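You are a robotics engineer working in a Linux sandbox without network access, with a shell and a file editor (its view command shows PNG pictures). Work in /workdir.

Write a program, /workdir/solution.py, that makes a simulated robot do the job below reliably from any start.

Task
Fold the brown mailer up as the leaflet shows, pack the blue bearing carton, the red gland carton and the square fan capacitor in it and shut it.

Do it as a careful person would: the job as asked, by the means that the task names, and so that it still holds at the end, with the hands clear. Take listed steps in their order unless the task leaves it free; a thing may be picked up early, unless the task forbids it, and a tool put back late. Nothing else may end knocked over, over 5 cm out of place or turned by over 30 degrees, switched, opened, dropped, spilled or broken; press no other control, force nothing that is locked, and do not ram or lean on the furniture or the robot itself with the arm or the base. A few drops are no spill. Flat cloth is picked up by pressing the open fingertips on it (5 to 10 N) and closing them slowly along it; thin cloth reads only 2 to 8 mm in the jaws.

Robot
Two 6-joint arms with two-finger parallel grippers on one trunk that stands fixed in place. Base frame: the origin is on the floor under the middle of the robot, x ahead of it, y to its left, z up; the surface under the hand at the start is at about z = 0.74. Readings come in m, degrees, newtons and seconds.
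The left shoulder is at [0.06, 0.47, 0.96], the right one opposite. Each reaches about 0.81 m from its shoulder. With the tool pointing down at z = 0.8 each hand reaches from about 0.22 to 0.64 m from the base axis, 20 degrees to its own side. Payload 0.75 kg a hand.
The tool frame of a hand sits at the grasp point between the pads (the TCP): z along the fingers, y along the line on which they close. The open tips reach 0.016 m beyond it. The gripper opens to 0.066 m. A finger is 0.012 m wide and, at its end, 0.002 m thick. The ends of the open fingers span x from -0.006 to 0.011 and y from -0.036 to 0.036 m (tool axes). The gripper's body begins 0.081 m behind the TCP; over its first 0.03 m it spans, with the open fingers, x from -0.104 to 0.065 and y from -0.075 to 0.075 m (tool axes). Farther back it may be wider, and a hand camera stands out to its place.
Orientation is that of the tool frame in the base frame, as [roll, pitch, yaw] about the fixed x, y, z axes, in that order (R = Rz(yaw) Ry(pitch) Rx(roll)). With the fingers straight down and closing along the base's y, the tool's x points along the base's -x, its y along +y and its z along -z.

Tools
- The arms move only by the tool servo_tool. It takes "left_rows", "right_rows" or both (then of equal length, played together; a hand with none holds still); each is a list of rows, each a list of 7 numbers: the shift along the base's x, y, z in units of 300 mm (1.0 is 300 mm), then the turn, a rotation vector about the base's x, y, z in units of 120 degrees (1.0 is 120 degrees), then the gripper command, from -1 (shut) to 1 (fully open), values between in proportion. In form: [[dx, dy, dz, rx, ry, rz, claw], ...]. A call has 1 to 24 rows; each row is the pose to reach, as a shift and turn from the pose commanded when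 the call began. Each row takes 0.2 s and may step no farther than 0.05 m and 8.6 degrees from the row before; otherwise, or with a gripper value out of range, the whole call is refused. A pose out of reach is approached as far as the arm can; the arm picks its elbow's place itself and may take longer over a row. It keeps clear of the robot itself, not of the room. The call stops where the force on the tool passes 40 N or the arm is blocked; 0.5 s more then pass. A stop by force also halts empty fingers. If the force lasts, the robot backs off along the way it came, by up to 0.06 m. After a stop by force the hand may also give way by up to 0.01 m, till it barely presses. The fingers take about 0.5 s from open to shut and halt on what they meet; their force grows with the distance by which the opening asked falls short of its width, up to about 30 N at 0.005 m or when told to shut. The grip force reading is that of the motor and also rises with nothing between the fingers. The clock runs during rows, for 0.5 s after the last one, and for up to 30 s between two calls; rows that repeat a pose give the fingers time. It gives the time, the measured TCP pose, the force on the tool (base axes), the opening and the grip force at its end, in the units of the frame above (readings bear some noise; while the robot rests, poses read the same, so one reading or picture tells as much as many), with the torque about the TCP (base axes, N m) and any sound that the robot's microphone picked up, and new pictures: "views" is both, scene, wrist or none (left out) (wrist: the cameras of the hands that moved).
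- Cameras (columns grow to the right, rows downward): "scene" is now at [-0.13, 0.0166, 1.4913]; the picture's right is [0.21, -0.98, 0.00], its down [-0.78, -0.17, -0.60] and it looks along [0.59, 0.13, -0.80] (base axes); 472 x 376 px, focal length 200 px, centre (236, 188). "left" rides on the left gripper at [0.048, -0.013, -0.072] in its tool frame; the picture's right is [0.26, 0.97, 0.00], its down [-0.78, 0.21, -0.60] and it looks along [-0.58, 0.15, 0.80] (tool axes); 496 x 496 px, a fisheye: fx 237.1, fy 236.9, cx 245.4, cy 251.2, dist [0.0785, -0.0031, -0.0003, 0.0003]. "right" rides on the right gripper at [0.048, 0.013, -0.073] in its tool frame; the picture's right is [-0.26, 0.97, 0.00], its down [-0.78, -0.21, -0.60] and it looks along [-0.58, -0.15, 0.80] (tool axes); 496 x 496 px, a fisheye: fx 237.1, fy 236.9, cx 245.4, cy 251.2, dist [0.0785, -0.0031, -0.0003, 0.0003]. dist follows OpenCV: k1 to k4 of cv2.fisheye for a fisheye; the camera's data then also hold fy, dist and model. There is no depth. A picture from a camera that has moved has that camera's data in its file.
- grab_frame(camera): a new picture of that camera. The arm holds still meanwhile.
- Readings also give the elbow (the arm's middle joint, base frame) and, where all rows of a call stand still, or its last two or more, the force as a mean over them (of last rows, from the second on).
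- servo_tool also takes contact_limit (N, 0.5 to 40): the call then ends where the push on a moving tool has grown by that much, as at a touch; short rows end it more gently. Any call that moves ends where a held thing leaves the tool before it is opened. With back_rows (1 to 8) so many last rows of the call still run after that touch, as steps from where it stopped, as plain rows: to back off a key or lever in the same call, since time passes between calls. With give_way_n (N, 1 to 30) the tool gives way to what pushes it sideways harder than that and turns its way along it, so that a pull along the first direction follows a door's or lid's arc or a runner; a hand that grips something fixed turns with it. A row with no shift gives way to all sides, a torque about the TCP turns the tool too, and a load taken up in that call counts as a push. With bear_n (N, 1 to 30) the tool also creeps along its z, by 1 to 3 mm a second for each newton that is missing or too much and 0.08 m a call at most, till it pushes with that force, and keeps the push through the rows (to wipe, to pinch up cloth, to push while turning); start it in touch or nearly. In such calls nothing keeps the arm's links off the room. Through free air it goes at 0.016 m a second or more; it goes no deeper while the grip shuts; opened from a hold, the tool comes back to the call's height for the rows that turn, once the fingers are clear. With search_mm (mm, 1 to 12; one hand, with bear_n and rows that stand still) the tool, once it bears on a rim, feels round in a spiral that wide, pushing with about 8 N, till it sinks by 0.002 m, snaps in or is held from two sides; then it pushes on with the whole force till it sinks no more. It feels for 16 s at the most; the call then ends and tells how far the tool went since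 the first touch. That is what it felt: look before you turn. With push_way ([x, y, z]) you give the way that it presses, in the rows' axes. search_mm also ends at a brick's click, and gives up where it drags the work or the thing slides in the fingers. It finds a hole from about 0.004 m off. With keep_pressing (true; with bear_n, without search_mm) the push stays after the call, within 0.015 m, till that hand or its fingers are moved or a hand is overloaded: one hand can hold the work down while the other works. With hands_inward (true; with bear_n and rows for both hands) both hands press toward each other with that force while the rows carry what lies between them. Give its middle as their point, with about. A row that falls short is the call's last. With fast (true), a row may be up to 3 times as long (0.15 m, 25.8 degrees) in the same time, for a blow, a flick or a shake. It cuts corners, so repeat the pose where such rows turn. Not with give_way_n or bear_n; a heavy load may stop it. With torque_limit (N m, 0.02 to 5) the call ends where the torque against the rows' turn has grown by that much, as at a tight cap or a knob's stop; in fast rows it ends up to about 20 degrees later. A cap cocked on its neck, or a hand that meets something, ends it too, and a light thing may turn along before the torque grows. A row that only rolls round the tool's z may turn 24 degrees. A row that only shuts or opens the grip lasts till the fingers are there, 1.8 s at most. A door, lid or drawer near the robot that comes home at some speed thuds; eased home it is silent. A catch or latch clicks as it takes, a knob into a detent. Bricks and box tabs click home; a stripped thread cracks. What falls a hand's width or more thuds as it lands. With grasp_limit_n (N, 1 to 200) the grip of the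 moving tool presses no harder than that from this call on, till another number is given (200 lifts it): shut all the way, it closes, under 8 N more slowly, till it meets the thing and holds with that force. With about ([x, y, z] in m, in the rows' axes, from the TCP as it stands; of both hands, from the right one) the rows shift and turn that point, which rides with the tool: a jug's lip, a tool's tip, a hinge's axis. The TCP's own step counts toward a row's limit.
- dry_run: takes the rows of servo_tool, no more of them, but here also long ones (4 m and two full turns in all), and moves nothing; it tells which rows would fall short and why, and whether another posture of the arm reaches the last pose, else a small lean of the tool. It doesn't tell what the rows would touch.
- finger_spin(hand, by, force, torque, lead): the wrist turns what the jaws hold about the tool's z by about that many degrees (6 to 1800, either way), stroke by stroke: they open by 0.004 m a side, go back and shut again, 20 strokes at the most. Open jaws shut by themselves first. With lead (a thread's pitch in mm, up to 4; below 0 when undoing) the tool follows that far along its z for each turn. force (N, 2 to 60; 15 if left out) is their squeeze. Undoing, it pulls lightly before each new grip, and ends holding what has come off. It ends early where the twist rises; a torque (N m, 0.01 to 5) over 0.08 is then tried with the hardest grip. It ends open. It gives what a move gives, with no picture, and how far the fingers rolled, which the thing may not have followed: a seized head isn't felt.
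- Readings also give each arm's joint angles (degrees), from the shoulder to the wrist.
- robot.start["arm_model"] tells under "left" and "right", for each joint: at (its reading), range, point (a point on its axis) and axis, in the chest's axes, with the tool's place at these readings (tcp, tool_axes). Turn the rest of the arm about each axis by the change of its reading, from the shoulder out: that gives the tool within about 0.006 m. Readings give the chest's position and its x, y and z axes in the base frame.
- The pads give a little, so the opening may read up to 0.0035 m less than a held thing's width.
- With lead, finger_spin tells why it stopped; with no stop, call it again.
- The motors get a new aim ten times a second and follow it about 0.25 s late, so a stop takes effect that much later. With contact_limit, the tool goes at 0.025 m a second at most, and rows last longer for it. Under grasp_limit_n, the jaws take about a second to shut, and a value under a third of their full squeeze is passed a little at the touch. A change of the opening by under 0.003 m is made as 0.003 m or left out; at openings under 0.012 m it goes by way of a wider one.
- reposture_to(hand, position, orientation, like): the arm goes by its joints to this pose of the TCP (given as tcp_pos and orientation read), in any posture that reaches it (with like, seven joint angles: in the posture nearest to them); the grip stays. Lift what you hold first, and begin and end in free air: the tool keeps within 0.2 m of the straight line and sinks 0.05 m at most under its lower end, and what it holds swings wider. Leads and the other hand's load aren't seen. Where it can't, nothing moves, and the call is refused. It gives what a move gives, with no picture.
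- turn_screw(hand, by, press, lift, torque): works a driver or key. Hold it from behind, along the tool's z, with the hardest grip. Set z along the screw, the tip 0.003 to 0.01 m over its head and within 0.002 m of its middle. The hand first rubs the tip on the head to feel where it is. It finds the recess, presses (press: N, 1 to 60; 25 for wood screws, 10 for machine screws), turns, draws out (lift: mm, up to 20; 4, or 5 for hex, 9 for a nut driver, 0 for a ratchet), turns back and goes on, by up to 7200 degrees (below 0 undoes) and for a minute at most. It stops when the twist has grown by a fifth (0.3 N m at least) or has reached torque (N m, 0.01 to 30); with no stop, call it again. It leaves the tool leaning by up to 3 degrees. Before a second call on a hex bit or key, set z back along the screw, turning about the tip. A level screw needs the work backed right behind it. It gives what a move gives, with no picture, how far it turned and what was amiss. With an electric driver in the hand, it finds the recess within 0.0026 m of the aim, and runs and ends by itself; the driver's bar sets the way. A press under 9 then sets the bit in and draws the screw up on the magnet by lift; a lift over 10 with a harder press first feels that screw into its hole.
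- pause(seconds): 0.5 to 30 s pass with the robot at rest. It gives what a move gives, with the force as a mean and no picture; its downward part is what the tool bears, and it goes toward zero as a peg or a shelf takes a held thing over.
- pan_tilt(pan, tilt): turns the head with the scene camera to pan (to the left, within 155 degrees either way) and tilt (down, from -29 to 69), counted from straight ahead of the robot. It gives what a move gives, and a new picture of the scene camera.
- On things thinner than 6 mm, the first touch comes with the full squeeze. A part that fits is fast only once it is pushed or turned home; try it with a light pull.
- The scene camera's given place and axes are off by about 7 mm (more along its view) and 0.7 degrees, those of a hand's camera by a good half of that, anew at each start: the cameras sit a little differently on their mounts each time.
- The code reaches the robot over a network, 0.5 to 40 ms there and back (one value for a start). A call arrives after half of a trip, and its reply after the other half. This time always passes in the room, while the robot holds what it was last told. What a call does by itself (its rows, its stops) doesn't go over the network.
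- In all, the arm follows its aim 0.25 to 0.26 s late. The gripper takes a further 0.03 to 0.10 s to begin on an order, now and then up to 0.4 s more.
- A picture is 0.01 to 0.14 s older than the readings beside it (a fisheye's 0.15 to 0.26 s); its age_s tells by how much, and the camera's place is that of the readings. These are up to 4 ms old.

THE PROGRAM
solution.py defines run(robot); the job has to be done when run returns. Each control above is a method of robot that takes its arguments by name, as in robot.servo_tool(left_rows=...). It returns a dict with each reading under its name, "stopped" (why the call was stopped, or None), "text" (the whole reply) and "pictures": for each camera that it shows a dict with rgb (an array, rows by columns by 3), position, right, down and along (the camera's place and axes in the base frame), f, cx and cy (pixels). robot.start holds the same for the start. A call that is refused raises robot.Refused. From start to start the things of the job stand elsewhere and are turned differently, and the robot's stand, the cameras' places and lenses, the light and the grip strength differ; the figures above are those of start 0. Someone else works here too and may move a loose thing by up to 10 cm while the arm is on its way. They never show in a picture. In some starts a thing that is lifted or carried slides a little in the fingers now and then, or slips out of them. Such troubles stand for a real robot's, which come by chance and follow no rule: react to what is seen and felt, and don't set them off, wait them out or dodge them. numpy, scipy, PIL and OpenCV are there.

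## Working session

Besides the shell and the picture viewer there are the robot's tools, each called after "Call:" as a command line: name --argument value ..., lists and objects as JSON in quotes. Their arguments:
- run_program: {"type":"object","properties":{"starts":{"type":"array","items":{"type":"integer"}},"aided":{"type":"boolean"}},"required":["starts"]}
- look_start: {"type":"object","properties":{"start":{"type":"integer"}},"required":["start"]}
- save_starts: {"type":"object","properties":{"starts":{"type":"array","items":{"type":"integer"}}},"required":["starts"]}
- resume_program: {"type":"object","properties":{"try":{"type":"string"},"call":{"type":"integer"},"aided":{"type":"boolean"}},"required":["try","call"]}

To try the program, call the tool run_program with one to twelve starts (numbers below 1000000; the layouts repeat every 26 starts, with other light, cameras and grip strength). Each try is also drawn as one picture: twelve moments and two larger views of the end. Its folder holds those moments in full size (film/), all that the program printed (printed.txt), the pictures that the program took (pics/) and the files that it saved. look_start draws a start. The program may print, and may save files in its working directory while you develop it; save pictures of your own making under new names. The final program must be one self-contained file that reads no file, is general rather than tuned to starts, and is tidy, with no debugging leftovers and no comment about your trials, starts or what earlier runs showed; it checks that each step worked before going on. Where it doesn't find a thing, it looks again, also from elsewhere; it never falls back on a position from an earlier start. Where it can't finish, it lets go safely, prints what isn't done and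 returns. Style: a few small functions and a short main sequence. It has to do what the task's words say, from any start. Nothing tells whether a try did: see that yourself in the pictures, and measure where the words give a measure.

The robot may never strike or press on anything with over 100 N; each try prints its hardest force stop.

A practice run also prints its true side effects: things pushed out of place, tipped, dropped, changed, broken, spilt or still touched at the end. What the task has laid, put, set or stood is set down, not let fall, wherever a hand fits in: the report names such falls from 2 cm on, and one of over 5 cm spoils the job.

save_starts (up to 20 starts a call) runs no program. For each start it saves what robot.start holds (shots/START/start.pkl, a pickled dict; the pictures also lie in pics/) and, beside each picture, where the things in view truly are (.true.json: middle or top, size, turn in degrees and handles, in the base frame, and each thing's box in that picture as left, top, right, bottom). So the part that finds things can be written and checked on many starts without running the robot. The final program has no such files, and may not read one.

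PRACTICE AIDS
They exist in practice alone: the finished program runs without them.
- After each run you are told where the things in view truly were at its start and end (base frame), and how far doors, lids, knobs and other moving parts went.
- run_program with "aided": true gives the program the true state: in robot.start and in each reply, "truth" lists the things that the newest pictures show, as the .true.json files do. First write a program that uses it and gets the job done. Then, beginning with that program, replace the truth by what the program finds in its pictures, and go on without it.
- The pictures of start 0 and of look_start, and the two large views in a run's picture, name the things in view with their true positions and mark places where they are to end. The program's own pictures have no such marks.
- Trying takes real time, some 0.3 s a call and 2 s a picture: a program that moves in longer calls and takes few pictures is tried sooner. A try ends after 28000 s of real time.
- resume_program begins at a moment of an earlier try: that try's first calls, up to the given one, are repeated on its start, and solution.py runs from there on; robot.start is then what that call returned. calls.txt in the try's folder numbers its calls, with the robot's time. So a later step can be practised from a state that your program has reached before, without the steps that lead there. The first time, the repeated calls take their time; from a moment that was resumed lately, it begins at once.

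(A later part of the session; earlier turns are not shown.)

```bash
cd /workdir && cat lib.py
```

```text
import re

import cv2
import numpy as np
from scipy.optimize import least_squares
from scipy.spatial.transform import Rotation

def say(*a): print(*[round(float(x),1) if isinstance(x,(float,np.floating)) else x for x in a])
inv = np.linalg.inv
norm = np.linalg.norm
HANDS = ('left', 'right')
SIDE = {'left': 1, 'right': -1}
WALLS = {'front': -1, 'back': 1}
UP = np.array([0, 0, 1.])
TABLE = 740.0
BENCH = 390.0
CARD = 3.0
TABLE_COLOUR = (97, 119, 105)
# Colour, length, width and height of what is packed.
ITEMS = {'square fan capacitor': ('black', 47, 30, 17),
         'blue bearing carton': ('blue', 46, 46, 16),
         'red gland carton': ('red', 42, 42, 18)}

class Stuck(Exception):
    """A step did not work, even when tried again."""

# ---------------------------------------------------------------- rigid motions (mm, degrees)

def turn(vector):
    return cv2.Rodrigues(np.radians(np.asarray(vector, float)))[0]

def turn_of(R):
    return Rotation.from_matrix(R[:3, :3]).as_rotvec(degrees=True)

def pose(R=np.eye(3), p=(0, 0, 0)):
    T = np.eye(4)
    T[:3, :3], T[:3, 3] = R, p
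    return T

def nudge(x):
    return pose(turn(x[:3]), x[3:])

def about(point, vector):
    R = turn(vector)
    return pose(R, point - R @ point)

def apply(T, points):
    return np.asarray(points, float) @ T[:3, :3].T + T[:3, 3]

def unit(v):
    v = np.asarray(v, float)
    return v / (norm(v, axis=-1, keepdims=True) + 1e-12)

def planar(x, y, yaw):
    return pose(turn([0, 0, yaw]), [x, y, TABLE])

def yaw_of(T):
    return np.degrees(np.arctan2(T[1, 0], T[0, 0]))

def apart(A, B):
    return norm((A - B)[:3, 3]) + norm(turn_of(A @ inv(B))) * 1.5

def blend(A, B, s, point=np.zeros(3)):
    """The pose a share `s` of the way from A to B, with `point` going straight."""
    R = turn(turn_of(B[:3, :3] @ A[:3, :3].T) * s) @ A[:3, :3]
    return pose(R, (1 - s) * apply(A, point) + s * apply(B, point) - R @ point)

# ---------------------------------------------------------------- cameras

def project(pic, P):
    if 'dist' not in pic:
        return P[..., :2] / np.maximum(P[..., 2:], 1) * pic['f'] + [pic['cx'], pic['cy']]
    r = np.hypot(P[..., 0], P[..., 1]) + 1e-9
    t = np.arctan2(r, P[..., 2])
    bent = t * np.polyval([*pic['dist'][::-1], 1], t * t)
    return P[..., :2] * (bent / r)[..., None] * [pic['f'], pic['fy']] + [pic['cx'], pic['cy']]

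def stated_camera(pic):
    R = Rotation.from_matrix(np.array([pic['right'], pic['down'], pic['along']]).T).as_matrix()
    return pose(R, np.array(pic['position']) * 1000)

def sample(image, px, outside=0):
    px = px.astype(np.float32)
    return cv2.remap(image, px[..., 0], px[..., 1], cv2.INTER_LINEAR, borderValue=outside)

def edge_normals(pic, T, P, tangent, outward):
    """Where points of an edge lie in the picture, and the edge's outward normals there."""
    at = project(pic, apply(T, P))
    n = unit(project(pic, apply(T, P + tangent)) - at)[:, ::-1] * [1, -1]
    return at, n * np.sign(((project(pic, apply(T, P + outward)) - at) * n).sum(1))[:, None]

def find_steps(image, at, n, reach, gate=None):
    """Where the image falls most steeply along each normal: the places and the heights of the steps."""
    o = np.arange(-reach - 1.5, reach + 1.51, .25)
    line = at[:, None] + o[:, None] * n[:, None]
    s = sample(image, line)
    fall = s[:, :-8] - s[:, 8:]
    if gate is not None:
        fall = fall * gate(line[:, :-8], line[:, 8:])
    i, k = fall[:, 2:-2].argmax(1) + 2, np.arange(len(at))
    a, b, c = fall[k, i - 2], fall[k, i], fall[k, i + 2]
    off = o[i + 4] + np.clip(.25 * (a - c) / (a - 2 * b + c - 1e-6), -.5, .5)
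    return at + off[:, None] * n, np.where(abs(off) < reach - .1, b, 0)

# ---------------------------------------------------------------- the mailer

def both_v(half):
    return half + [(u, -v) for u, v in half[::-1]]

def both_u(half):
    return half + [(-u, v) for u, v in half[::-1]]

def blank():
    """Each panel: parent, a point of its crease, the crease's axis, outline (u to the lid, v to the left)."""
    ear = [(59.5, 95), (59.5, 143), (64, 147.3), (101.5, 147.3), (115.5, 123), (118, 95)]
    wing = [(122.5, 87), (123.5, 97), (128, 107), (139.5, 120), (153, 131), (169, 141), (204, 141), (223, 87)]
    tuck = [(229.5, 82.7), (268, 82.8), (277, 79.8), (283.3, 73), (286.3, 62)]
    panels = {
        'base': (None, None, None, both_v([(56.5, 98.2), (-56.5, 98.2)])),
        'back': ('base', (56.5, 0), (0, -1), both_v([(56.5, 95), (119.5, 95)])),
        'front': ('base', (-56.5, 0), (0, 1), both_v([(-56.5, 95), (-119.5, 95), (-119.5, 10), (-112.5, 7)])),
        'lid': ('back', (119.5, 0), (0, -1), both_v([(119.5, 87.3), (229.5, 87.3)])),
        'tuck': ('lid', (229.5, 0), (0, -1), both_v(tuck))}
    for hand, s in SIDE.items():
        for name, parent, v, outline in (
                ('back ear', 'back', 95, ear), ('front ear', 'front', 95, [(-u, v) for u, v in ear]),
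                ('wing', 'lid', 87, wing), ('outer', 'base', 98.2, both_u([(58, 98.2), (58, 161.3)])),
                ('top', hand + ' outer', 161.3, both_u([(54.2, 161.3), (54, 168.2)])),
                ('inner', hand + ' top', 168.2, both_u([(54, 168.2), (50.7, 229.7)]))):
            panels[hand + ' ' + name] = (parent, (0, s * v), (s, 0), [(u, s * v) for u, v in outline])
    return panels

PANELS = blank()
OUTLINES = {name: np.array(p[3], np.float32) for name, p in PANELS.items()}

def panel_frames(angles):
    """Where the creases at these angles take each panel of the flat blank."""
    frames = {'base': np.eye(4)}
    for name, (parent, point, axis, _) in list(PANELS.items())[1:]:
        frames[name] = frames[parent] @ about(np.r_[point, CARD / 2], np.r_[axis, 0] * angles.get(name, 0))
    return frames

def within(outline, p):
    return cv2.pointPolygonTest(outline, (float(p[0]), float(p[1])), False) >= 0

def rim(name, step=4):
    """Points along a panel's outline with their outward normals."""
    q, out = OUTLINES[name], []
    for a, b in zip(q, np.roll(q, -1, 0)):
        n, count = unit([b[1] - a[1], a[0] - b[0]]), int(norm(b - a) / step)
        n *= -1 if within(q, (a + b) / 2 + n * .3) else 1
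        out += [[*(a + (b - a) * (k + .5) / count), CARD, *n, 0] for k in range(count)]
    return np.array(out)

RIMS = {name: rim(name, 3) for name in PANELS}
FLAT_RIM = np.array([r for name in PANELS for r in rim(name)
                     if not any(within(q, r[:2] + r[3:5] * d) for q in OUTLINES.values() for d in (1, 3, 6))])

# ---------------------------------------------------------------- seeing

def balanced(rgb):
    """The picture with its warmth and brightness set by the table's top."""
    r, g, b = np.log(cv2.GaussianBlur(rgb.astype(np.float32), (0, 0), 2) + 4).transpose(2, 0, 1)
    top = (g - (r + b) / 2 > .07) & (g - r > .04) & (g > 4)
    gain = np.log(TABLE_COLOUR / np.median(rgb[top], 0)) if top.sum() > 500 else np.zeros(3)
    return (rgb * np.exp([gain[0], (gain[0] + gain[2]) / 2, gain[2]])).astype(np.float32)

def colours(rgb):
    """How much each pixel looks like the green top, like card, white, blue, red or black: each from 0 to 1."""
    r, g, b = np.log(cv2.GaussianBlur(rgb, (0, 0), .8) + 4).transpose(2, 0, 1)
    over = lambda value, least, span=.08: np.clip((value - least) / span, 0, 1)
    out = {'blue': over(b - np.maximum(g, r), .12), 'red': over(r - g, .3) * over(b - g, -.22),
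           'white': over(np.minimum(r, b), 4.9, .2)}
    out['card'] = over(r - b, .2) * (1 - out['red']) * (r > g)
    out['green'] = over(g - r, .04) * (1 - out['blue'])
    out['white'] *= (1 - out['card']) * (1 - out['green'])
    tint, top = g - (r + b) / 2, out['green'] > .5
    plain = (1 - out['card']) * (1 - out['red']) * (1 - out['blue'])
    out['grey'] = over(np.median(np.r_[tint[top], .15]) - tint, .075, .05) * plain
    out['black'] = out['grey'] * over(np.median(np.r_[g[top], 4.7]) - g, .15, .15)
    return out

def card_shade(rgb):
    """+1 where a picture shows card, -1 where it shows the green top or anything pale, 0 where it can't tell."""
    seen = colours(rgb)
    return seen['card'] - seen['green'] - seen['white']

def top_view(pic, camera, centre, size, step, z=TABLE + CARD):
    """A picture laid out on a level plane, with the place of each of its pixels."""
    axes = (middle + np.arange(-half, half + step / 2, step) for middle, half in zip(centre, np.broadcast_to(size, 2)))
    X, Y = np.meshgrid(*axes, indexing='ij')
    P = np.stack([X, Y, np.full_like(X, z)], -1)
    return sample(pic['rgb'].astype(np.float32), project(pic, apply(inv(camera), P)), TABLE_COLOUR), P

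def search(view, faces, shade, centre, size, yaws, step, rim=20, barred=lambda P: 0):
    """Where on the table a body, seen from the camera, best covers the pixels that `shade` rates high; and how well."""
    eye = view[1][:3, 3]
    cast = lambda P: (eye + (P - eye) * (eye[2] - TABLE) / (eye[2] - P[:, 2:]))[:, :2] - centre
    shadows = {yaw: [cast(apply(planar(*centre, yaw), face)) / step for face in faces] for yaw in yaws}
    half = int(max(abs(q).max() for shadow in shadows.values() for q in shadow) + 2 * rim / step)
    rgb, P = top_view(*view, centre, (half + np.floor_divide(size, step)) * step, step, TABLE)
    rating, best = shade(rgb).astype(np.float32), (None, -np.inf)
    for yaw, shadow in shadows.items():
        shape = np.zeros((2 * half + 1,) * 2, np.float32)
        for q in shadow:
            cv2.fillPoly(shape, [np.round((q[:, ::-1] + half) * 16).astype(np.int32)], 1, shift=4)
        shape -= cv2.GaussianBlur(shape, (0, 0), rim / step)
        score = cv2.matchTemplate(rating, shape, cv2.TM_CCORR) / abs(shape).sum() - barred(P[half:-half, half:-half])
        i, j = np.unravel_index(score.argmax(), score.shape)
        if score[i, j] > best[1]:
            best = planar(*P[i + half, j + half, :2], yaw), float(score[i, j])
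    return best

def search_mailer(view, angles, centre, size, yaws):
    frames = panel_frames(angles)
    faces = [apply(frames[name], np.c_[q, np.full(len(q), CARD)]) for name, q in OUTLINES.items()]
    return search(view, faces, card_shade, centre, size, yaws, 4)

def search_item(view, name, centre, size, step, **options):
    colour, length, width, height = ITEMS[name]
    def shade(rgb):
        seen = colours(rgb)
        near = lambda mask: cv2.dilate(cv2.blur(mask, (int(4 / step),) * 2), np.ones((int(40 / step) | 1,) * 2))
        if step == 1:
            seen['black'] = seen['grey'] * (1 - seen['white'])
        own = (seen['grey'] + seen['red'] + seen['blue']) * near(seen[colour])
        if colour == 'black':
            own *= 1 - near(seen['red'] + seen['blue'])
        return own - (1 - own) * (1 - .7 * seen['white'])
    foot = np.array([[1, 1, 0], [-1, 1, 0], [-1, -1, 0], [1, -1, 0]]) * [length / 2, width / 2, 0]
    top = foot + [0, 0, height]
    faces = [top] + [np.array([foot[k - 1], foot[k], top[k], top[k - 1]]) for k in range(4)]
    yaws = np.arange(0, 90 if length == width else 180, 2.5 * step)
    return search(view, faces, shade, centre, size, yaws, step, 8, **options)

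def free_depth(view):
    """How far back the table is free in the middle, up to the leaflet's foot."""
    rgb, P = top_view(*view, (700, 0), (160, 240), 4, TABLE)
    white = cv2.morphologyEx((colours(rgb)['white'] > .5).astype(np.uint8), cv2.MORPH_OPEN, np.ones((2, 15)))
    return P[(white > 0) & (abs(P[..., 1]) < 150), 0].min(initial=850)

def fit_flat(pic, T, reaches=(12, 6, 3, 2), spread=(4, 20)):
    """The flat blank in the camera's frame, from a guess T; with the fit's information matrix and its points."""
    rgb, guess = pic['rgb'].astype(np.float32), T
    red = cv2.GaussianBlur(rgb[..., 0] - .5 * rgb[..., 1], (0, 0), .6)
    lit = cv2.erode((cv2.GaussianBlur(rgb.max(2), (0, 0), 1) > 66).astype(np.float32), np.ones((3, 3)))
    N = FLAT_RIM[:, 3:]
    for reach in reaches:
        P = FLAT_RIM[:, :3].copy()
        P[((inv(T)[:3, 3] - P) * N).sum(1) > 0, 2] = 0
        at, n = edge_normals(pic, T, P, np.cross(N, [0, 0, 1]), N)
        seen, height = find_steps(red, at, n, reach)
        ok = (height > 12) & (sample(lit, (seen + n * 3)[None])[0] > .9)
        def misfit(x):
            U = nudge(x) @ T
            off = U @ inv(guess)
            return np.r_[((project(pic, apply(U, P[ok])) - seen[ok]) * n[ok]).sum(1),
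                         turn_of(off) / spread[0] * .3, off[:3, 3] / spread[1] * .3]
        fit = least_squares(misfit, np.zeros(6), loss='cauchy', f_scale=max(.4, reach / 5))
        T = nudge(fit.x) @ T
    return T, fit.jac.T @ fit.jac, int((abs(fit.fun[:-6]) < .6).sum())

def cover(pic, T, frames):
    """The pixels that the mailer covers, with its base at T in the camera's frame."""
    mask = np.zeros(pic['rgb'].shape[:2], np.float32)
    for name, points in RIMS.items():
        for z in (0, CARD):
            P = apply(T @ frames[name], points[:, :3] * [1, 1, z / CARD])
            P = P[P[:, 2] > .2 * norm(P, axis=1)]
            if len(P) > 2:
                cv2.fillPoly(mask, [np.round(project(pic, P) * 16).astype(np.int32)], 1, shift=4)
    return mask

def outline_matches(pic, T, frames, reach):
    """Points of each panel on the mailer's outline, and where the picture shows that outline."""
    rgb, mask, out = pic['rgb'].astype(np.float32), cover(pic, T, frames), {}
    warmth, card = cv2.GaussianBlur(rgb[..., 0] - rgb[..., 2], (0, 0), .6), colours(rgb)['card']
    leaves_card = lambda a, b: (sample(card, a + (a - b) * .4) > .5) * (sample(card, b + (b - a) * .7) < .5)
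    lit = cv2.erode((cv2.GaussianBlur(rgb.max(2), (0, 0), 1) > 60).astype(np.float32), np.ones((3, 3)))
    for name, points in RIMS.items():
        U, P, N = T @ frames[name], points[:, :3].copy(), points[:, 3:]
        eye = inv(U)[:3, 3]
        P[(((eye - P) * N).sum(1) > 0) == (eye[2] > 0), 2] = 0
        at, n = edge_normals(pic, U, P, np.cross(N, [0, 0, 1]), N)
        seen, height = find_steps(warmth, at, n, reach, leaves_card)
        free = sample(mask, at[:, None] + n[:, None] * np.array([2, 3.5, 5])[:, None]).max(1) == 0
        ok = free & (height > 12) & (sample(lit, (seen + n * 3)[None])[0] > .9) & (apply(U, P)[:, 2] > 10)
        out[name] = P[ok], seen[ok], n[ok]
    return out

def fit_mailer(views, box, angles, free, reaches=(12, 6, 3, 2)):
    """The mailer's place on the table and the angles of the creases named in `free`, from its outline in the views."""
    def state(x):
        changed = {name: angles.get(name, 0) + a for name, a in zip(free, x[3:])}
        return box @ nudge([0, 0, x[2], x[0], x[1], 0]), {**angles, **changed}
    def bases(x):
        slips = x[3 + len(free):].reshape(-1, 3)
        return [nudge(np.r_[slip, 0, 0, 0]) @ inv(camera) @ state(x)[0] for (_, camera), slip in zip(views, slips)]
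    def misfit(x):
        frames = panel_frames(state(x)[1])
        return np.concatenate([((project(pic, apply(T @ frames[name], P)) - seen) * n).sum(1)
                               for (pic, _), T, found in zip(views, bases(x), matches)
< truncated lines 303-406 >
....as_matrix()
        self.reading = pose(R, np.array(reply[self.name + '_tcp_pos']) * 1000)
        self.q = self.inverse(self.reading, np.array(reply[self.name + '_joint angles'])[JOINTS])
        self.width = reply[self.name + '_width'] * 1000

    @property
    def pose(self):
        return self.forward(self.q + self.offsets)

    @property
    def target(self):
        return self.forward(self.aim + self.offsets)

    def shortfall(self, X):
        return apply(X, TIP) - apply(self.pose, TIP)

    def fit_mount(self, pic):
        """Find how the camera sits on the hand from the fingers' outline in its picture."""
        green = cv2.GaussianBlur(pic['rgb'][..., 1].astype(np.float32), (0, 0), .6)
        x, (P, tangent, outward) = np.zeros(6), finger_edges(self.width)
        for reach in (16, 8, 4, 2):
            at, n = edge_normals(pic, inv(self.mount @ nudge(x)), P, tangent, outward)
            seen, height = find_steps(-green, at, n, reach, lambda a, b: sample(green, a) < 85)
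            ok = height > 15
            def misfit(x):
                T = inv(self.mount @ nudge(x))
                return np.r_[((project(pic, apply(T, P[ok])) - seen[ok]) * n[ok]).sum(1), x / [1, 1, 1, 6, 6, 12]]
            x = least_squares(misfit, x, loss='cauchy', f_scale=max(.4, reach / 5)).x
        self.mount = self.mount @ nudge(x)

def tool(at, along, across, point=TIP):
    """The hand's pose with its `point` at `at`, the fingers pointing `along` and closing `across`."""
    z = unit(along)
    y = unit(across - z * (z @ across))
    R = np.array([np.cross(y, z), y, z]).T
    return pose(R, at - R @ point)

def hand_at(at, yaw, lean=0, roll=0, point=TIP):
    """Fingers down, leaning by `lean` toward the heading `yaw`, and rolled about themselves."""
    R = turn([0, 0, yaw]) @ turn([0, -lean, 0]) @ np.diag([-1., 1, -1]) @ turn([0, 0, roll])
    return pose(R, at - R @ point)

class Cell:
    """The robot, and what is known of the mailer and the items."""
    squeeze, carrying, clicks = 200, None, 0

    def __init__(self, robot):
        self.robot, self.reply = robot, robot.start
        self.arms = {name: Arm(name, robot.start) for name in HANDS}
        self.box, self.scene_fix, self.angles, self.items = None, np.eye(4), {}, {}

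    def take(self, reply):
        self.reply = reply
        self.clicks += ''.join(re.findall('heard:.*', reply['text'])).count('click')
        for arm in self.arms.values():
            arm.read(reply)

    def jump(self, name, X, over=False):
        """Go to a pose by the joints, with the wrist the usual way or turned over."""
        arm = self.arms[name]
        q = arm.inverse(X, arm.q + arm.offsets)
        if (q[4] < 0) != over:
            q = np.r_[q[:3], q[3] % 360 - 180, -q[4], q[5] % 360 - 180]
        arm.aim = arm.inverse(X, q) - arm.offsets
        if not self.order(arm, arm.forward(arm.aim + arm.bias), arm.aim):
            raise Stuck(f'the {name} arm found no way to its next pose')

    def order(self, arm, command, like):
        """Command a pose outright, where rows only give shifts from the last command; False if it is refused."""
        arm.command, angles = command, Rotation.from_matrix(command[:3, :3]).as_euler('xyz', degrees=True)
        try:
            self.take(self.robot.reposture_to(hand=arm.name, position=list(command[:3, 3] / 1000),
                                              orientation=list(angles), like=list(np.insert(like, 2, 0))))
        except self.robot.Refused:
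            arm.command = arm.reading
            return False
        return True

    def move(self, speed=150, hold=2, **paths):
        """Lead the fingertips through poses; a pose may come paired with the opening to reach there."""
        paths = {name: path if isinstance(path, list) else [path] for name, path in paths.items()}
        paths = {name: [p if isinstance(p, tuple) else (p, None) for p in path] for name, path in paths.items()}
        last = {name: (self.arms[name].target, self.arms[name].grip) for name in paths}
        steps = {name: [] for name in paths}
        for k in range(max(map(len, paths.values()))):
            legs = {}
            for name, path in paths.items():
                X, grip = path[min(k, len(path) - 1)]
                legs[name] = last[name], (last[name][0] if X is None else X, last[name][1] if grip is None else grip)
                last[name] = legs[name][1]
            count = int(max(max(norm(apply(A, TIP) - apply(B, TIP)) / speed / .2, norm(turn_of(B @ inv(A))) / 5.5,
                                abs(g - h) / 25) for (A, g), (B, h) in legs.values()) + .999) or 1
            for name, ((A, g), (B, h)) in legs.items():
                steps[name] += [(blend(A, B, s, TIP), g + s * (h - g)) for s in np.arange(1, count + 1) / count]
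        return self.play({name: self.commands(self.arms[name], s, hold) for name, s in steps.items()})

    def commands(self, arm, steps, hold):
        """Poses to command so that the joints, which trail by their friction, pass through the steps."""
        out = []
        for X, grip in steps + steps[-1:] * hold:
            q = arm.inverse(X, arm.aim + arm.offsets, 8) - arm.offsets
            arm.trail = np.clip(arm.trail + (q - arm.aim) * 10, -1, 1)
            arm.aim, arm.grip = q, grip
            arm.borne = arm.borne + np.clip(arm.load - arm.borne, -3, 3)
            T, J = arm.forward(q, True)
            torques = J[:3].T @ np.cross(T[:3, :3] @ arm.contact, arm.borne) + np.degrees(J[3:]).T @ arm.borne
            out.append((arm.forward(q + arm.trail * DEAD_BAND + arm.bias + torques / 1000 / STIFFNESS), grip))
        return out

    def subdivide(self, commands):
        """The same commands with steps short enough for a row."""
        out = {name: [(self.arms[name].command, None)] for name in commands}
        for row in zip(*commands.values()):
            legs = [(poses, poses[-1][0], X, grip) for poses, (X, grip) in zip(out.values(), row)]
            count = int(max(max(norm((B - A)[:3, 3]) / 48, norm(turn_of(B @ inv(A))) / 8.3) for _, A, B, _ in legs)) + 1
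            for poses, A, B, grip in legs:
                poses += [(blend(A, B, (k + 1) / count), grip) for k in range(count)]
        return {name: poses[1:] for name, poses in out.items()}

    def play(self, commands):
        """Send the commands as rows; False if cut short. A stop resets both hands' commands, so they are set anew."""
        for _ in range(40):
            commands, rows = self.subdivide(commands), {}
            for name, todo in commands.items():
                last = self.arms[name].command
                rows[name + '_rows'] = [[*(X[:3, 3] - last[:3, 3]) / 300, *turn_of(X @ inv(last)) / 120,
                                         float(np.clip(grip / OPEN * 2 - 1, -1, 1))] for X, grip in todo[:24]]
            self.take(self.robot.servo_tool(**rows, grasp_limit_n=self.squeeze))
            cut = self.reply['stopped'] or 'out of reach' in self.reply['text']
            slip = None if self.carrying else re.search(r'row (\d+).*held thing left', self.reply['text'])
            for name, arm in self.arms.items():
                todo = commands.get(name)
                if todo is None:
                    if cut:
                        self.order(arm, arm.command, arm.q)
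                elif slip:
                    self.order(arm, todo[int(slip[1]) - 1][0], arm.q)
                elif cut:
                    arm.aim = arm.q
                    self.order(arm, arm.forward(arm.q + arm.bias), arm.q)
                else:
                    arm.command = todo[:24][-1][0]
            if cut and not slip:
                return False
            commands = {name: todo[int(slip[1]) - 1 if slip else 24:] for name, todo in commands.items()}
            if not any(commands.values()):
                return True
        return False

    def swing(self, name, X, grip=None):
        """Go straight to a pose, turning the hand the way round that the wrist allows."""
        arm = self.arms[name]
        start, q = arm.target, arm.solve(X)[0]
        path = [(arm.forward(q * s + (1 - s) * (arm.aim + arm.offsets))[:3, :3], apply(blend(start, X, s, TIP), TIP))
                for s in (.25, .5, .75)]
        return self.go(**{name: [(pose(R, p - R @ TIP), grip) for R, p in path] + [X]})

    def go(self, speed=150, within=1.5, **paths):
        """Move through free air, and make up for what the soft joints fall short."""
        done = self.move(speed, **paths)
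        goals = {name: self.arms[name].target for name in paths}
        for _ in range(3):
            for name in goals if done else ():
                arm = self.arms[name]
                arm.bias = np.clip(arm.bias + np.clip(arm.aim - arm.q, -1, 1) * .8 * (abs(arm.trail) > .9), -3, 3)
            goals = {name: X for name, X in goals.items() if norm(self.arms[name].shortfall(X)) > within}
            if not done or not goals:
                break
            for name in goals:
                self.arms[name].aim = self.arms[name].q
            done = self.move(**goals)
        return done

    def push(self, name, path, speed=40, most=10, within=1.5):
        """Lead a hand through poses and openings against a light spring, aiming beyond each by what it falls short."""
        extra = np.zeros(3)
        for X, grip in path:
            for _ in range(3):
                self.move(speed, **{name: (pose(p=extra) @ X, grip)})
                short = self.arms[name].shortfall(X)
                extra = np.clip(extra + short * .8, -most, most)
                if norm(short) < within:
                    break
            say('push', short, extra)

    def view(self, name):
        """A new picture, with its camera's pose."""
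        pic = self.robot.grab_frame(camera=name)['pictures'][name]
        arm = self.arms.get(name)
        camera = arm.pose @ arm.mount if arm else stated_camera(pic) @ self.scene_fix
        return {**pic, 'rgb': balanced(pic['rgb'])}, camera

    def bare_view(self, name):
        """A new view with the hands painted over in the table's colour."""
        pic, camera = self.view(name)
        if name != 'scene':
            cv2.circle(pic['rgb'], (int(pic['cx']), int(pic['cy'])), 330, TABLE_COLOUR, 140)
            pic['rgb'][-70:] = TABLE_COLOUR
        for arm in self.arms.values():
            fingers = [(np.linspace(*ends, 9).reshape(-1, 3) + [0, arm.width / 2, 0]) * [1, s, 1]
                       for s in (1, -1) for ends in (FINGER[:2], FINGER[2:])]
            for part in fingers + [np.vstack([BODY, BODY - [0, 0, 60]])] * (arm.name != name):
                P = apply(inv(camera) @ arm.pose, part)
                P = P[P[:, 2] > .1 * norm(P, axis=1)]
                if len(P):
                    hull = cv2.convexHull(project(pic, P).astype(np.int32))
                    cv2.polylines(cv2.fillConvexPoly(pic['rgb'], hull, TABLE_COLOUR), [hull], True, TABLE_COLOUR, 10)
        return pic, camera

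    def look(self, hands=(), free=(), search={}):
        """Bring the mailer's place, and the creases named, up to date; tells by how much its place changed."""
        before, scene, views = self.box, self.view('scene'), [self.view(name) for name in hands]
        around = lambda size, yaws: search_mailer(scene, self.angles, self.box[:2, 3], size, yaw_of(self.box) + yaws)
        (_, here), (there, elsewhere) = around(12, np.arange(-3, 4, 3)), around(140, np.arange(-32, 33, 4))
        box = fit_mailer([scene], there if elsewhere > here + .04 else self.box, self.angles, free, (4, 3, 2))[0]
        if apart(box, self.box) > 5:
            self.box = box
        for name, choices in search.items():
            self.angles[name] = search_angle(views + [scene], self.box, self.angles, name, choices)
        free = [*free, *search]
        while hands:
            box, angles = fit_mailer(views, self.box, self.angles, free)
            steady = [name for name in free if abs(angles[name] - self.angles.get(name, 0)) < 18]
            if steady == free:
                self.box, self.angles = box, angles
                break
            say('wild', {name: round(angles[name]) for name in free})
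            free = steady
        return apart(before, self.box)

    def survey(self):
        """Look at the flat blank from several stations and fit the joints' zero errors to what is seen."""
        middle, sightings = np.array([np.clip(self.box[0, 3], 320, 360), self.box[1, 3] / 3, TABLE]), []
        for k, (at, yaw, lean, roll) in enumerate(STATIONS):
            self.go(within=30, **{name: (hand_at(middle + np.multiply(at, [1, s, 1]), s * yaw, lean, s * roll), OPEN)
                                  for name, s in SIDE.items()})
            for name, arm in self.arms.items():
                pic, camera = self.view(name)
                if k == 0:
                    arm.fit_mount(pic)
                    camera = arm.pose @ arm.mount
                yaws = yaw_of(self.box) + np.arange(-10, 11, 2)
                guess, _ = search_mailer((pic, camera), {}, self.box[:2, 3], 60, yaws)
                T, information, count = fit_flat(pic, inv(camera) @ guess)
                if count > 60:
                    sightings.append((name, arm.q, T, information))
        return self.adjust(sightings)

    def align_scene(self):
        """Fit the scene camera's mounting to the flat blank, whose place the hands have measured."""
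        pic, camera = self.view('scene')
        T = fit_flat(pic, inv(camera) @ self.box, (9, 5, 3, 2), (1.5, 4))[0]
        self.scene_fix = self.scene_fix @ inv(camera) @ self.box @ inv(T)

    def adjust(self, sightings):
        """Fit the joints' zero errors and the blank's place to the sightings, leaving out those that don't agree."""
        x = np.r_[self.arms['left'].offsets, self.arms['right'].offsets, self.box[:2, 3], yaw_of(self.box)]
        slack = np.diag(np.square([.12, .12, .12, .6, .6, .6]))
        def misfit(x):
            out = [x[:12] / np.tile([1, 1, 1, 2, 2, 4], 2)]
            for name, q, T, information in sightings:
                arm, offsets = self.arms[name], x[:6] if name == 'left' else x[6:12]
                off = inv(arm.forward(q + offsets) @ arm.mount) @ planar(*x[12:]) @ inv(T)
                out.append(np.linalg.cholesky(inv(inv(information) * .3 + slack)).T @ np.r_[turn_of(off), off[:3, 3]])
            return np.concatenate(out)
        while all(sum(sighting[0] == name for sighting in sightings) >= 4 for name in HANDS):
            fit = least_squares(misfit, x, loss='soft_l1', f_scale=2)
            x, errors = fit.x, norm(fit.fun[12:].reshape(-1, 6), axis=1)
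            say('adjust', x, errors)
            if errors.max() < 5:
                self.arms['left'].offsets, self.arms['right'].offsets, self.box = x[:6], x[6:12], planar(*x[12:])
                return True
            del sightings[errors.argmax()]
        return False
```

```bash
cd /workdir && sed -n 300,410p lib.py
```

```text
        frames = panel_frames(state(x)[1])
        return np.concatenate([((project(pic, apply(T @ frames[name], P)) - seen) * n).sum(1)
                               for (pic, _), T, found in zip(views, bases(x), matches)
                               for name, (P, seen, n) in found.items() if len(P)] + [np.zeros(0)])
    spread = np.r_[10, 10, 5, np.full(len(free), 15), np.full(3 * len(views), .04)]
    x = np.zeros(len(spread))
    for reach in reaches:
        matches = [outline_matches(pic, T, panel_frames(state(x)[1]), reach) for (pic, _), T in zip(views, bases(x))]
        scale = max(.5, reach / 4)
        cost = lambda x: np.r_[np.arctan(misfit(x) / scale) * scale, x / spread * .5]
        x = least_squares(cost, x, x_scale=spread, max_nfev=8).x
    return state(x)

def search_angle(views, box, angles, name, choices):
    """The angle of one crease at which the mailer best covers the card that the views show."""
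    shades = [card_shade(pic['rgb'].astype(np.float32)) for pic, _ in views]
    scores = [sum((cover(pic, inv(camera) @ box, panel_frames({**angles, name: a})) * shade).sum()
                  for (pic, camera), shade in zip(views, shades)) for a in choices]
    return choices[int(np.argmax(scores))]

# ---------------------------------------------------------------- the arms

TIP = np.array([3., 0, 16])
OPEN = 66.
# For each joint: how far it trails by its friction, and its stiffness in N m a degree.
DEAD_BAND = np.array([.2, 1.1, .45, .25, .25, .25])
STIFFNESS = np.array([1.5, 4.6, 6, .3, 1.2, .3])
JOINTS = [0, 1, 3, 4, 5, 6]
# Where a hand looks at the flat blank from: place, heading, lean and roll.
STATIONS = [([50, 150, 160], -30, -15, 0), ([-10, 150, 105], -60, 0, 0), ([100, 170, 100], -100, 0, 0),
            ([10, 140, 80], -100, 45, 0), ([70, 150, 80], -10, -15, 0), ([40, 130, 80], -80, 10, -60)]

# The hand in its own axes: corners of its body, boxes round its parts, and sections of a finger and its drive.
BODY = np.array([[30, 76, -72], [30, -76, -72], [-38, 76, -72], [-38, -76, -72], [66, 0, -70],
                 [-113, 22, -94], [-113, -22, -94]])
BULK = np.array([[[-15, -52, -20], [16, 52, 16]], [[-27, -62, -72], [30, 62, -20]],
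                 [[-38, -76, -103], [30, 76, -72]], [[30, -31, -92], [66, 31, -70]],
                 [[-113, -22, -135], [-38, 22, -94]], [[-37, -37, -230], [37, 37, -103]]])
FINGER = np.array([[[-2, 0, 16], [8, 0, 16], [8, 2, 16], [-2, 2, 16]],
                   [[-27, 6, -50], [26, 6, -50], [26, 30, -50], [-27, 30, -50]],
                   [[-27, 6, -66], [20, 6, -66], [20, 75, -62], [-27, 75, -66]],
                   [[-5, 20, -32], [20, 20, -32], [20, 75, -32], [-5, 75, -32]]])
LEANS = (0, 12, -12, 25, -25, 38)

def finger_edges(width):
    """Points on the outline of both fingers as the hand's camera sees it, with tangents and outward ways."""
    out = []
    for s in (1, -1):
        a, b, inner, heel, outer, core = (np.array([x, s * (y + width / 2), z]) for x, y, z in (
            (8, 0, 16), (-1.8, 0, 16), (-23.5, 6, -44.5), (8, 2.1, 16), (16.2, 19.6, -24.5), (2, 4, 0)))
        for p, q, span in ((a, b, (.25, .75, 5)), (b, inner, (.08, .9, 14)), (heel, outer, (.08, .8, 14))):
            out += [[p + t * (q - p), unit(q - p), (p + t * (q - p) - core) * .1] for t in np.linspace(*span)]
    return np.array(out).transpose(1, 0, 2)

class Arm:
    """An arm's joints and camera, with the zero errors and the sag that have been measured on it."""
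    load = borne = np.zeros(3)
    contact = TIP

    def __init__(self, name, start):
        self.name, self.side = name, SIDE[name]
        model, chest = start['arm_model'][name], np.array(start['chest position'])
        self.zero, self.limits = np.array(model['at'])[JOINTS], np.array(model['range'])[JOINTS]
        self.points = (np.array(model['point'])[JOINTS] + chest) * 1000
        self.axes = unit(np.array(model['axis'])[JOINTS])
        axes = Rotation.from_matrix(np.array(model['tool_axes']).T).as_matrix()
        self.tool = pose(axes, (model['tcp'] + chest) * 1000)
        self.offsets, self.bias, self.grip = np.zeros(6), np.array([0, -1., 0, 0, 0, 0]), OPEN
        self.read(start)
        self.mount = inv(self.reading) @ stated_camera(start['pictures'][name])
        self.mount[:3, 3] = 48.3, -12.8 * self.side, -73
        self.command, self.aim, self.trail = self.reading, self.q, np.zeros(6)

    def forward(self, q, jacobian=False):
        T, points, axes = np.eye(4), [], []
        for point, axis, angle in zip(self.points, self.axes, q - self.zero):
            points.append(apply(T, point))
            axes.append(T[:3, :3] @ axis)
            T = T @ about(point, axis * angle)
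        T = T @ self.tool
        if jacobian:
            return T, np.vstack([np.transpose(axes), np.radians(np.cross(axes, T[:3, 3] - points).T)])
        return T

    def inverse(self, X, q, spare=0):
        weights = np.array([3, 3, 3, 1, 1, 1])
        for _ in range(25):
            T, J = self.forward(q, True)
            e, J = np.r_[turn_of(X[:3, :3] @ T[:3, :3].T), X[:3, 3] - T[:3, 3]] * weights, J * weights[:, None]
            if abs(e).max() < .01:
                break
            step = np.linalg.solve(J.T @ J + .01 * np.eye(6), J.T @ e)
            q = q + step * min(1, 15 / abs(step).max())
            q[:5] = np.clip(q[:5], *self.limits[:5].T)
        return np.r_[q[:5], np.clip(q[5], *self.limits[5] + [spare, -spare])]

    def solve(self, X):
        """Joint angles for a pose, with the wrist the way it is now, and whether they reach it with ease."""
        q = self.q + self.offsets
        for s in (.5, 1):
            q = self.inverse(blend(self.pose, X, s), q, -720)
        q[5] = (q[5] + 180) % 360 - 180
        spare = np.minimum(q - self.limits[:, 0], self.limits[:, 1] - q)
        return q, norm((self.forward(q) - X)[:3, 3]) < .5 and (spare > [5, 5, 20, 5, 5, 15]).all() and abs(q[4]) > 12

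    def read(self, reply):
        R = Rotation.from_euler('xyz', reply[self.name + '_orientation'], degrees=True).as_matrix()
        self.reading = pose(R, np.array(reply[self.name + '_tcp_pos']) * 1000)
        self.q = self.inverse(self.reading, np.array(reply[self.name + '_joint angles'])[JOINTS])
        self.width = reply[self.name + '_width'] * 1000
```

```bash
cd /workdir && sed -n 1,370p job.py
```

```text
from dev import *

# ---------------------------------------------------------------- poses and moves by the mailer

def each(path):
    return {hand: path(hand) for hand in HANDS}

def raised(X, height):
    return pose(p=height * UP) @ X

def at_height(X, height):
    return raised(X, TABLE + height - X[2, 3])

def backed(X, length):
    return X @ pose(p=[0, 0, -length])

def finger(width=OPEN):
    """The fingertip that lies lower when a hand leans in from its side; with a negative width, the other one."""
    return TIP + [0, width / 2, 0]

def place(c, hand, at, lean=0, heading=90, roll=-90, point=TIP, tilt=0):
    """A pose by the mailer's axes, mirrored for the right hand; heading 90 leans in from its side, 0 from the front."""
    s = SIDE[hand]
    R = hand_at(np.zeros(3), -heading * s, lean, roll * s)[:3, :3] @ turn([0, -tilt, 0])
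    return c.box @ pose(R, np.multiply(at, [1, s, 1]) - R @ (point * [1, s, 1]))

def where(c, hand, point=TIP):
    """Where a point of the hand is, by the axes of `place`."""
    s = SIDE[hand]
    return apply(inv(c.box) @ c.arms[hand].pose, point * [1, s, 1]) * [1, s, 1]

def on_panel(c, hand, name, u, w, off=0, **angles):
    """Where a point of the blank's underside gets to, by the hand's mirrored axes, with the creases at these angles."""
    s, full = SIDE[hand], lambda key: key if key in PANELS else f'{hand} {key}'.replace('_', ' ')
    frames = panel_frames({**c.angles, **{full(key): angle for key, angle in angles.items()}})
    return apply(frames[full(name)], [u, s * w, -off]) * [1, s, 1]

def side_arc(u, hinge, radius, angle):
    a = np.radians(angle)
    return np.array([u, hinge + radius * np.cos(a), CARD / 2 + radius * np.sin(a)])

def stand_by(c, *hands):
    c.move(**{hand: place(c, hand, [-60, 200, 130], 35) for hand in hands})

def lookout(hand, variant=0):
    """A pose high over the hand's own side of the table, clear of the work."""
    x, y, z, yaw = ((330, 460, 220, -20), (400, 330, 260, -70), (440, 480, 240, 30))[variant % 3]
    return hand_at([x, y * SIDE[hand], TABLE + z], yaw * SIDE[hand])

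def set_wrist(c, hand, X, over):
    """Go to a pose with the wrist the usual way or turned over; it is turned high up, where it is nearly straight."""
    straight = c.arms[hand].forward(np.array([0, -8, 135, 70, 28, -90.]))
    c.swing(hand, X)
    c.swing(hand, straight)
    c.jump(hand, straight, over)
    c.swing(hand, X)

def withdraw(c, variant=0):
    c.move(250, **each(lambda hand: (lookout(hand, variant), OPEN)))
    for hand in HANDS:
        if c.arms[hand].q[4] < 0:
            set_wrist(c, hand, lookout(hand, variant), False)

def holds_card(c, *hands):
    say('pinch', *[c.arms[hand].width for hand in hands])
    return all(.8 < c.arms[hand].width < 22 for hand in hands)

def pinch(c, *hands):
    """Shut the fingers; tells whether each hand has card between them."""
    c.move(hold=4, **{hand: (None, 0) for hand in hands})
    return holds_card(c, *hands)

def let_go(c, *hands, width=26):
    for hand in hands:
        c.arms[hand].load = np.zeros(3)
    c.move(hold=3, **{hand: (None, width) for hand in hands})
    c.move(**{hand: backed(c.arms[hand].target, 70) for hand in hands})

def press(c, force, *hands):
    """Bear down with about this force from now on."""
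    for hand in hands:
        c.arms[hand].load = -force * UP
    c.move(hold=4, **{hand: (None, None) for hand in hands})

# ---------------------------------------------------------------- finding the blank and making room

def find_blank(c):
    """Find the flat blank and calibrate both arms and the scene camera on it."""
    for hand in HANDS:
        c.jump(hand, lookout(hand))
    for pan in (0, 0, 20, -20):
        c.take(c.robot.pan_tilt(pan=pan, tilt=54))
        scene = c.view('scene')
        c.box, score = search_mailer(scene, {}, np.array([380, 0]), 280, np.arange(-60, 61, 3))
        say('blank', score, c.box[:2, 3], yaw_of(c.box))
        if score > .25:
            surveyed = c.survey()
            withdraw(c)
            if surveyed:
                return c.align_scene()
    raise Stuck('the flat mailer was not found')

def touch_point(c, hand):
    """A point of the flat card that the hand reaches with ease."""
    rows = [(-10, 150)] if 'back' in c.angles else [(-10, 220), (15, 220), (40, 220), (80, 130)]
    points = np.array([(u, SIDE[hand] * w, 0) for u, most in rows for w in range(40, most + 1, 10)])
    wish = [max(c.box[0, 3] - 10, 310), c.box[1, 3] / 2 + 130 * SIDE[hand], TABLE]
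    return points[norm(apply(c.box, points) - wish, axis=1).argmin()]

def slide(c, x):
    """Drag the mailer with two fingertips to the middle of the table, square to the robot."""
    goal = planar(x, 0, 0)
    for _ in range(8):
        if apart(c.box, goal) < 14:
            return
        points = each(lambda hand: touch_point(c, hand))
        both = lambda box, z: {hand: hand_at(apply(box, points[hand] + z * UP), -90 * s, 25, -90 * s)
                               for hand, s in SIDE.items()}
        c.move(**{hand: (X, 0) for hand, X in both(c.box, 70).items()})
        c.go(**both(c.box, 10))
        if c.look(HANDS) < 12:
            c.move(30, 0, **both(c.box, 2))
            press(c, 5, *HANDS)
            c.move(60, **each(lambda hand: [both(blend(c.box, goal, s), 2)[hand] for s in (.25, .5, .75, 1)]))
            press(c, 0, *HANDS)
            c.box = goal
        c.move(**each(lambda hand: [raised(c.arms[hand].target, z) for z in (10, 80)]))
        c.look(HANDS)
    if apart(c.box, goal) > 40:
        raise Stuck('the mailer would not slide into place')

# ---------------------------------------------------------------- handling the items

def spot_item(c, name, wrong=()):
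    """Find an item roughly, by the best sighting of the three cameras off the leaflet and the places found empty."""
    def barred(P):
        leaflet = (P[..., 0] > c.depth - 10) & (abs(P[..., 1]) < 250)
        return leaflet + sum(norm(P - spot, axis=-1) < 30 for spot in wrong)
    sightings = [search_item(c.bare_view(camera), name, np.array([460, y]), (250, size), 4, barred=barred)
                 for camera, y, size in (('scene', 0, 660), ('left', 360, 300), ('right', -360, 300))]
    say('spot', name, *[np.r_[score * 100, X[:2, 3]] for X, score in sightings], item_truth(c, name))
    return max(sightings, key=lambda sighting: sighting[1])[0]

def touches_mailer(c, X, margin=8):
    frames = panel_frames(c.angles)
    P = np.vstack([apply(inv(X) @ c.box @ frames[name], points[:, :3]) for name, points in RIMS.items()])
    return any(((P > low - margin) & (P < high + margin)).all(1).any() for low, high in BULK)

def grasps(c, hand, name, leans, worst=8):
    """Ways to hold an item by two of its sides, each as the hand's pose in the item's frame; the best first."""
    arm, item, found = c.arms[hand], c.items[name], []
    others = [other[:3, 3] for key, other in c.items.items() if key != name]
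    for yaw in range(90, 450, 90 if ITEMS[name][1] == ITEMS[name][2] else 180):
        for lean in leans:
            hold = hand_at([0, 0, 4.5], yaw, lean)
            (q, easy), (_, easy_above) = arm.solve(item @ hold), arm.solve(item @ backed(hold, 60))
            body = apply(item @ hold, BODY)
            crowded = sum(norm(apply(item @ hold, finger(w)) - other) < 48 for other in others for w in (OPEN, -OPEN))
            crowded += ((body[:, 0] > c.depth - 15) & (abs(body[:, 1]) < 330)).any()
            crowded += 2 * any(touches_mailer(c, item @ backed(hold, length)) for length in (0, 35))
            crowded += 9 * touches_mailer(c, item @ backed(hold, 70))
            if crowded <= worst and easy and easy_above and not ((body[:, 0] < 185) & (body[:, 2] < TABLE + 105)).any():
                found.append((abs(lean) + abs(q[5]) / 10 + 50 * crowded, hold))
    return [hold for _, hold in sorted(found, key=lambda pair: pair[0])]

def close_in(c, name):
    """Bring the nearer hand over an item and measure its place from there; tells which hand."""
    wrong = []
    for attempt in range(9):
        hand = HANDS[int(c.items[name][1, 3] < 0)]
        holds = grasps(c, hand, name, LEANS)
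        if holds:
            c.swing(hand, c.items[name] @ backed(holds[0], 70), OPEN)
            seen, score = search_item(c.bare_view(hand), name, c.items[name][:2, 3], 50, 1)
            say('close', name, score * 100, seen[:2, 3], yaw_of(seen), item_truth(c, name))
            if score > .5:
                shift, c.items[name] = norm((seen - c.items[name])[:3, 3]), seen
                if shift < 25:
                    return hand
                continue
        wrong.append(c.items[name][:3, 3])
        c.swing(hand, lookout(hand))
        withdraw(c, attempt)
        c.items[name] = spot_item(c, name, wrong[-2:])
        withdraw(c)
    raise Stuck(f'the {name} was not found within reach')

def holds_item(c, hand, name):
    return abs(c.arms[hand].width - ITEMS[name][1] + 1) < 4

def pick(c, hand, name, hold):
    """Take an item up a little; tells the hand's pose in the item's frame, or None if it isn't held."""
    arm, width = c.arms[hand], ITEMS[name][1]
    c.swing(hand, c.items[name] @ backed(hold, 50), OPEN)
    seen, score = search_item(c.bare_view(hand), name, c.items[name][:2, 3], 16, 1)
    say('pick', name, score * 100, seen[:2, 3], yaw_of(seen), item_truth(c, name))
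    if score < .5:
        return None
    period = 90 if width == ITEMS[name][2] else 180
    twist = (yaw_of(seen @ inv(c.items[name])) + period / 2) % period - period / 2
    item = c.items[name] = planar(*seen[:2, 3], yaw_of(c.items[name]) + twist)
    c.go(80, **{hand: item @ backed(hold, 24)})
    c.move(50, **{hand: item @ hold})
    say('down', apply(inv(item) @ arm.pose, TIP))
    if arm.pose[2, 3] < arm.target[2, 3] + 5:
        c.squeeze = 18
        c.move(hold=5, **{hand: (None, 0)})
        say('grip', arm.width)
        if holds_item(c, hand, name):
            c.carrying = hand
            held = inv(item) @ arm.pose
            c.move(80, **{hand: raised(item @ hold, 26)})
            if holds_item(c, hand, name):
                return held
    release(c, hand, OPEN)

def release(c, hand, width):
    c.squeeze, c.carrying = 200, None
    c.move(hold=3, **{hand: (None, width)})
    c.move(**{hand: backed(c.arms[hand].target, 70)})

def in_the_way(c, p, x):
    """Whether a point of the table lies where the hands will work, or where the blank will pass on its way there."""
    swept = np.vstack([apply(blend(c.box, planar(x, 0, 0), s), FLAT_RIM[::3, :3]) for s in np.linspace(.15, 1, 7)])
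    return abs(p[1]) < (415 if abs(p[0] - BENCH) < 105 else 335) or norm(swept[:, :2] - p[:2], axis=1).min() < 48

def parking(c, hand, name, hold, scene, x):
    """The free spot nearest to the hand's side of the work, where it can set the item down."""
    rgb, P = top_view(*scene, (430, 450 * SIDE[hand]), (220, 200), 5, TABLE)
    bare = (colours(rgb)['green'] > .1) | (norm(P - c.items[name][:3, 3], axis=2) < 50)
    room = cv2.distanceTransform(bare.astype(np.uint8), cv2.DIST_L2, 5)[8:-8:2, 8:-8:2] * 5
    spots = P[8:-8:2, 8:-8:2].reshape(-1, 3)
    for k in np.argsort(norm(spots[:, :2] - [400, 440 * SIDE[hand]], axis=1) + 20 * np.maximum(65 - room.ravel(), 0)):
        spot = planar(*spots[k, :2], yaw_of(c.items[name]))
        if not in_the_way(c, spots[k], x) and c.arms[hand].solve(spot @ hold)[1]:
            return spot

def park(c, name, x):
    """Carry an item, low over the table, to a free spot beside the work."""
    for _ in range(6):
        scene = c.view('scene')
        hand = close_in(c, name)
        for hold in grasps(c, hand, name, LEANS):
            spot = parking(c, hand, name, hold, scene, x)
            if spot is not None:
                break
        else:
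            break
        held = pick(c, hand, name, hold)
        if held is not None:
            c.move(120, **{hand: raised(spot @ held, 26)})
            if holds_item(c, hand, name):
                c.move(50, **{hand: raised(spot @ held, .5)})
            c.items[name] = c.arms[hand].pose @ inv(held)
            c.items[name] = planar(*c.items[name][:2, 3], yaw_of(c.items[name]))
            release(c, hand, OPEN)
            close_in(c, name)
        c.swing(hand, lookout(hand))
        if held is not None and not in_the_way(c, c.items[name][:3, 3] + [0, 12 * SIDE[hand], 0], x):
            return
    raise Stuck(f'the {name} could not be moved out of the way')

def make_room(c):
    """Clear the items from the work and lay the blank there, short of the leaflet."""
    c.depth = free_depth(c.view('scene'))
    x = np.clip(c.depth - 305, 290, BENCH)
    c.items = {name: spot_item(c, name) for name in ITEMS}
    for name in sorted(ITEMS, key=lambda name: -abs(c.items[name][1, 3])):
        if in_the_way(c, c.items[name][:3, 3] - [0, 10 * np.sign(c.items[name][1, 3]), 0], x):
            park(c, name, x)
    c.look()
    slide(c, x)
    withdraw(c)
    c.survey()

# ---------------------------------------------------------------- folding

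def pry_up(c, hand, name, u, edge, angle, tilt=0):
    """Press one finger on the card, shut the other on a flap's edge, and tip the hand over."""
    arm, gap = c.arms[hand], 3
    corner = np.array([5. * (tilt > 0), 0, 0])
    def at(z, tipped=0, width=OPEN):
        return place(c, hand, [u, edge + gap - OPEN, z], 1.8 - tipped, point=finger(-width) + corner, tilt=tilt)
    for force in (14, 16, 18, 18, 18):
        c.move(**{hand: (at(70), OPEN)})
        c.go(**{hand: at(12)})
        c.look([hand])
        c.go(40, .7, **{hand: at(6)})
        c.move(20, 0, **{hand: at(2.5)})
        arm.contact = finger(-OPEN * arm.side) + corner
        press(c, force, hand)
        c.squeeze, arm.grip = 4, 0
        c.move(hold=6, **{hand: at(2.5, 0, OPEN - gap)})
        say('shut', arm.width, where(c, hand, finger(-arm.width) + corner), where(c, hand, finger(arm.width) + corner))
        for a in (3, 12, angle):
            held = arm.width > 55
            if held:
                c.move(**{hand: at(2.5, a, arm.width)})
        say('tipped', arm.width, where(c, hand, finger(-arm.width) + corner), where(c, hand, finger(arm.width) + corner), c.reply[hand + '_contact_force'])
        c.squeeze, arm.grip, arm.load = 200, OPEN if held and arm.width > 50 else arm.width, np.zeros(3)
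        c.move(hold=5, **{hand: (None, None)})
        c.move(**{hand: [raised(arm.target, 20), (at(70), OPEN)]})
        arm.contact = TIP
        if held:
            stand_by(c, hand)
            c.look([hand], search={name: (.46 * angle - 5, 0)})
            if c.angles[name] > 7:
                return
    raise Stuck(f'the {name} would not lift')

def ear_grip(c, hand, wall, angle, steep=0):
    """The pose that holds an ear near its crease when its wall stands at `angle`; a steep hand bends the ear back."""
    s, ear = SIDE[hand], f'{hand} {wall} ear'
    lean = 45 + angle / 45 + 12 * (wall == 'back') * np.sin(np.radians(angle))
    lean -= np.interp(angle, [105, 155], [0, steep])
    along = hand_at(np.zeros(3), -90 * s, lean)[:3, 2]
    bend = np.degrees(np.arctan(panel_frames({wall: angle})[wall][:3, 2] @ along / (s * along[1])))
    E = panel_frames({wall: angle, ear: bend})[ear]
    return c.box @ tool(apply(E, [WALLS[wall] * 98.5, s * 105, CARD / 2]), along, -s * E[:3, 2])

def reach_under_ears(c, wall):
    """Slip one finger of each hand under a loosened ear and follow the ear to its crease."""
    def at(hand, radius, angle, width, z=0):
        spot = side_arc((98.5 - 6 * (radius > 30)) * WALLS[wall], 95, radius, angle) + z * UP
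        return place(c, hand, spot, 45 + 10 * (angle < 20), point=finger(width)), width
    c.move(**each(lambda hand: at(hand, 75, 0, OPEN, 60)))
    c.go(**each(lambda hand: at(hand, 66, 0, OPEN, 8)))
    c.look(HANDS, [f'{hand} {wall} ear' for hand in HANDS])
    c.go(40, **each(lambda hand: at(hand, 58, 0, OPEN, 3)))
    c.move(60, **each(lambda hand: [at(hand, 41, 6, OPEN), at(hand, 41, 35, 40), at(hand, 24, 33, 16)]))
    c.move(40, **each(lambda hand: (ear_grip(c, hand, wall, 0), 12)))

def reach_over_ears(c, wall):
    at = lambda hand, length: (backed(ear_grip(c, hand, wall, c.angles[wall]), length), 54)
    c.move(**each(lambda hand: at(hand, 70)))
    c.look(HANDS, [wall])
    c.go(80, **each(lambda hand: [at(hand, 45), at(hand, 0)]))

def overbend(c, wall, reach, most, steep=0):
    """Hold a wall by both ears and roll it far past upright, since the crease springs back."""
    def arc(a, b):
        angles = np.linspace(a, b, int(abs(b - a) / 9) + 2)[1:]
        return each(lambda hand: [ear_grip(c, hand, wall, angle, steep) for angle in angles])
    for _ in range(3):
        reach(c, wall)
        if pinch(c, *HANDS):
            break
        let_go(c, *HANDS)
    else:
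        raise Stuck(f'the ears of the {wall} wall could not be held')
    c.move(**arc(c.angles.get(wall, 0), most))
    snap(c, 'over', ('scene',))
    c.move(**arc(most, 100))
    let_go(c, *HANDS)
    c.angles.update({wall: 82, **{f'{hand} {wall} ear': -8 - .7 * steep for hand in HANDS}})
    c.look(HANDS, search={wall: np.arange(2, 100, 12)})
    snap(c, 'free', ('scene', 'left'))
    if c.angles[wall] < 60:
        raise Stuck(f'the {wall} wall would not stay up')

def loosen_ears(c, wall):
    stand_by(c, *HANDS)
    for hand in HANDS:
        pry_up(c, hand, f'{hand} {wall} ear', 80 * WALLS[wall], 147.3, 33, tilt=30 * (wall == 'back'))

def set_wrists(c, over, wall):
    roll = -90 if wall == 'back' else -175
    for hand in HANDS:
        set_wrist(c, hand, place(c, hand, [60 * WALLS[wall], 230, 130], 50, roll=roll), over)
```

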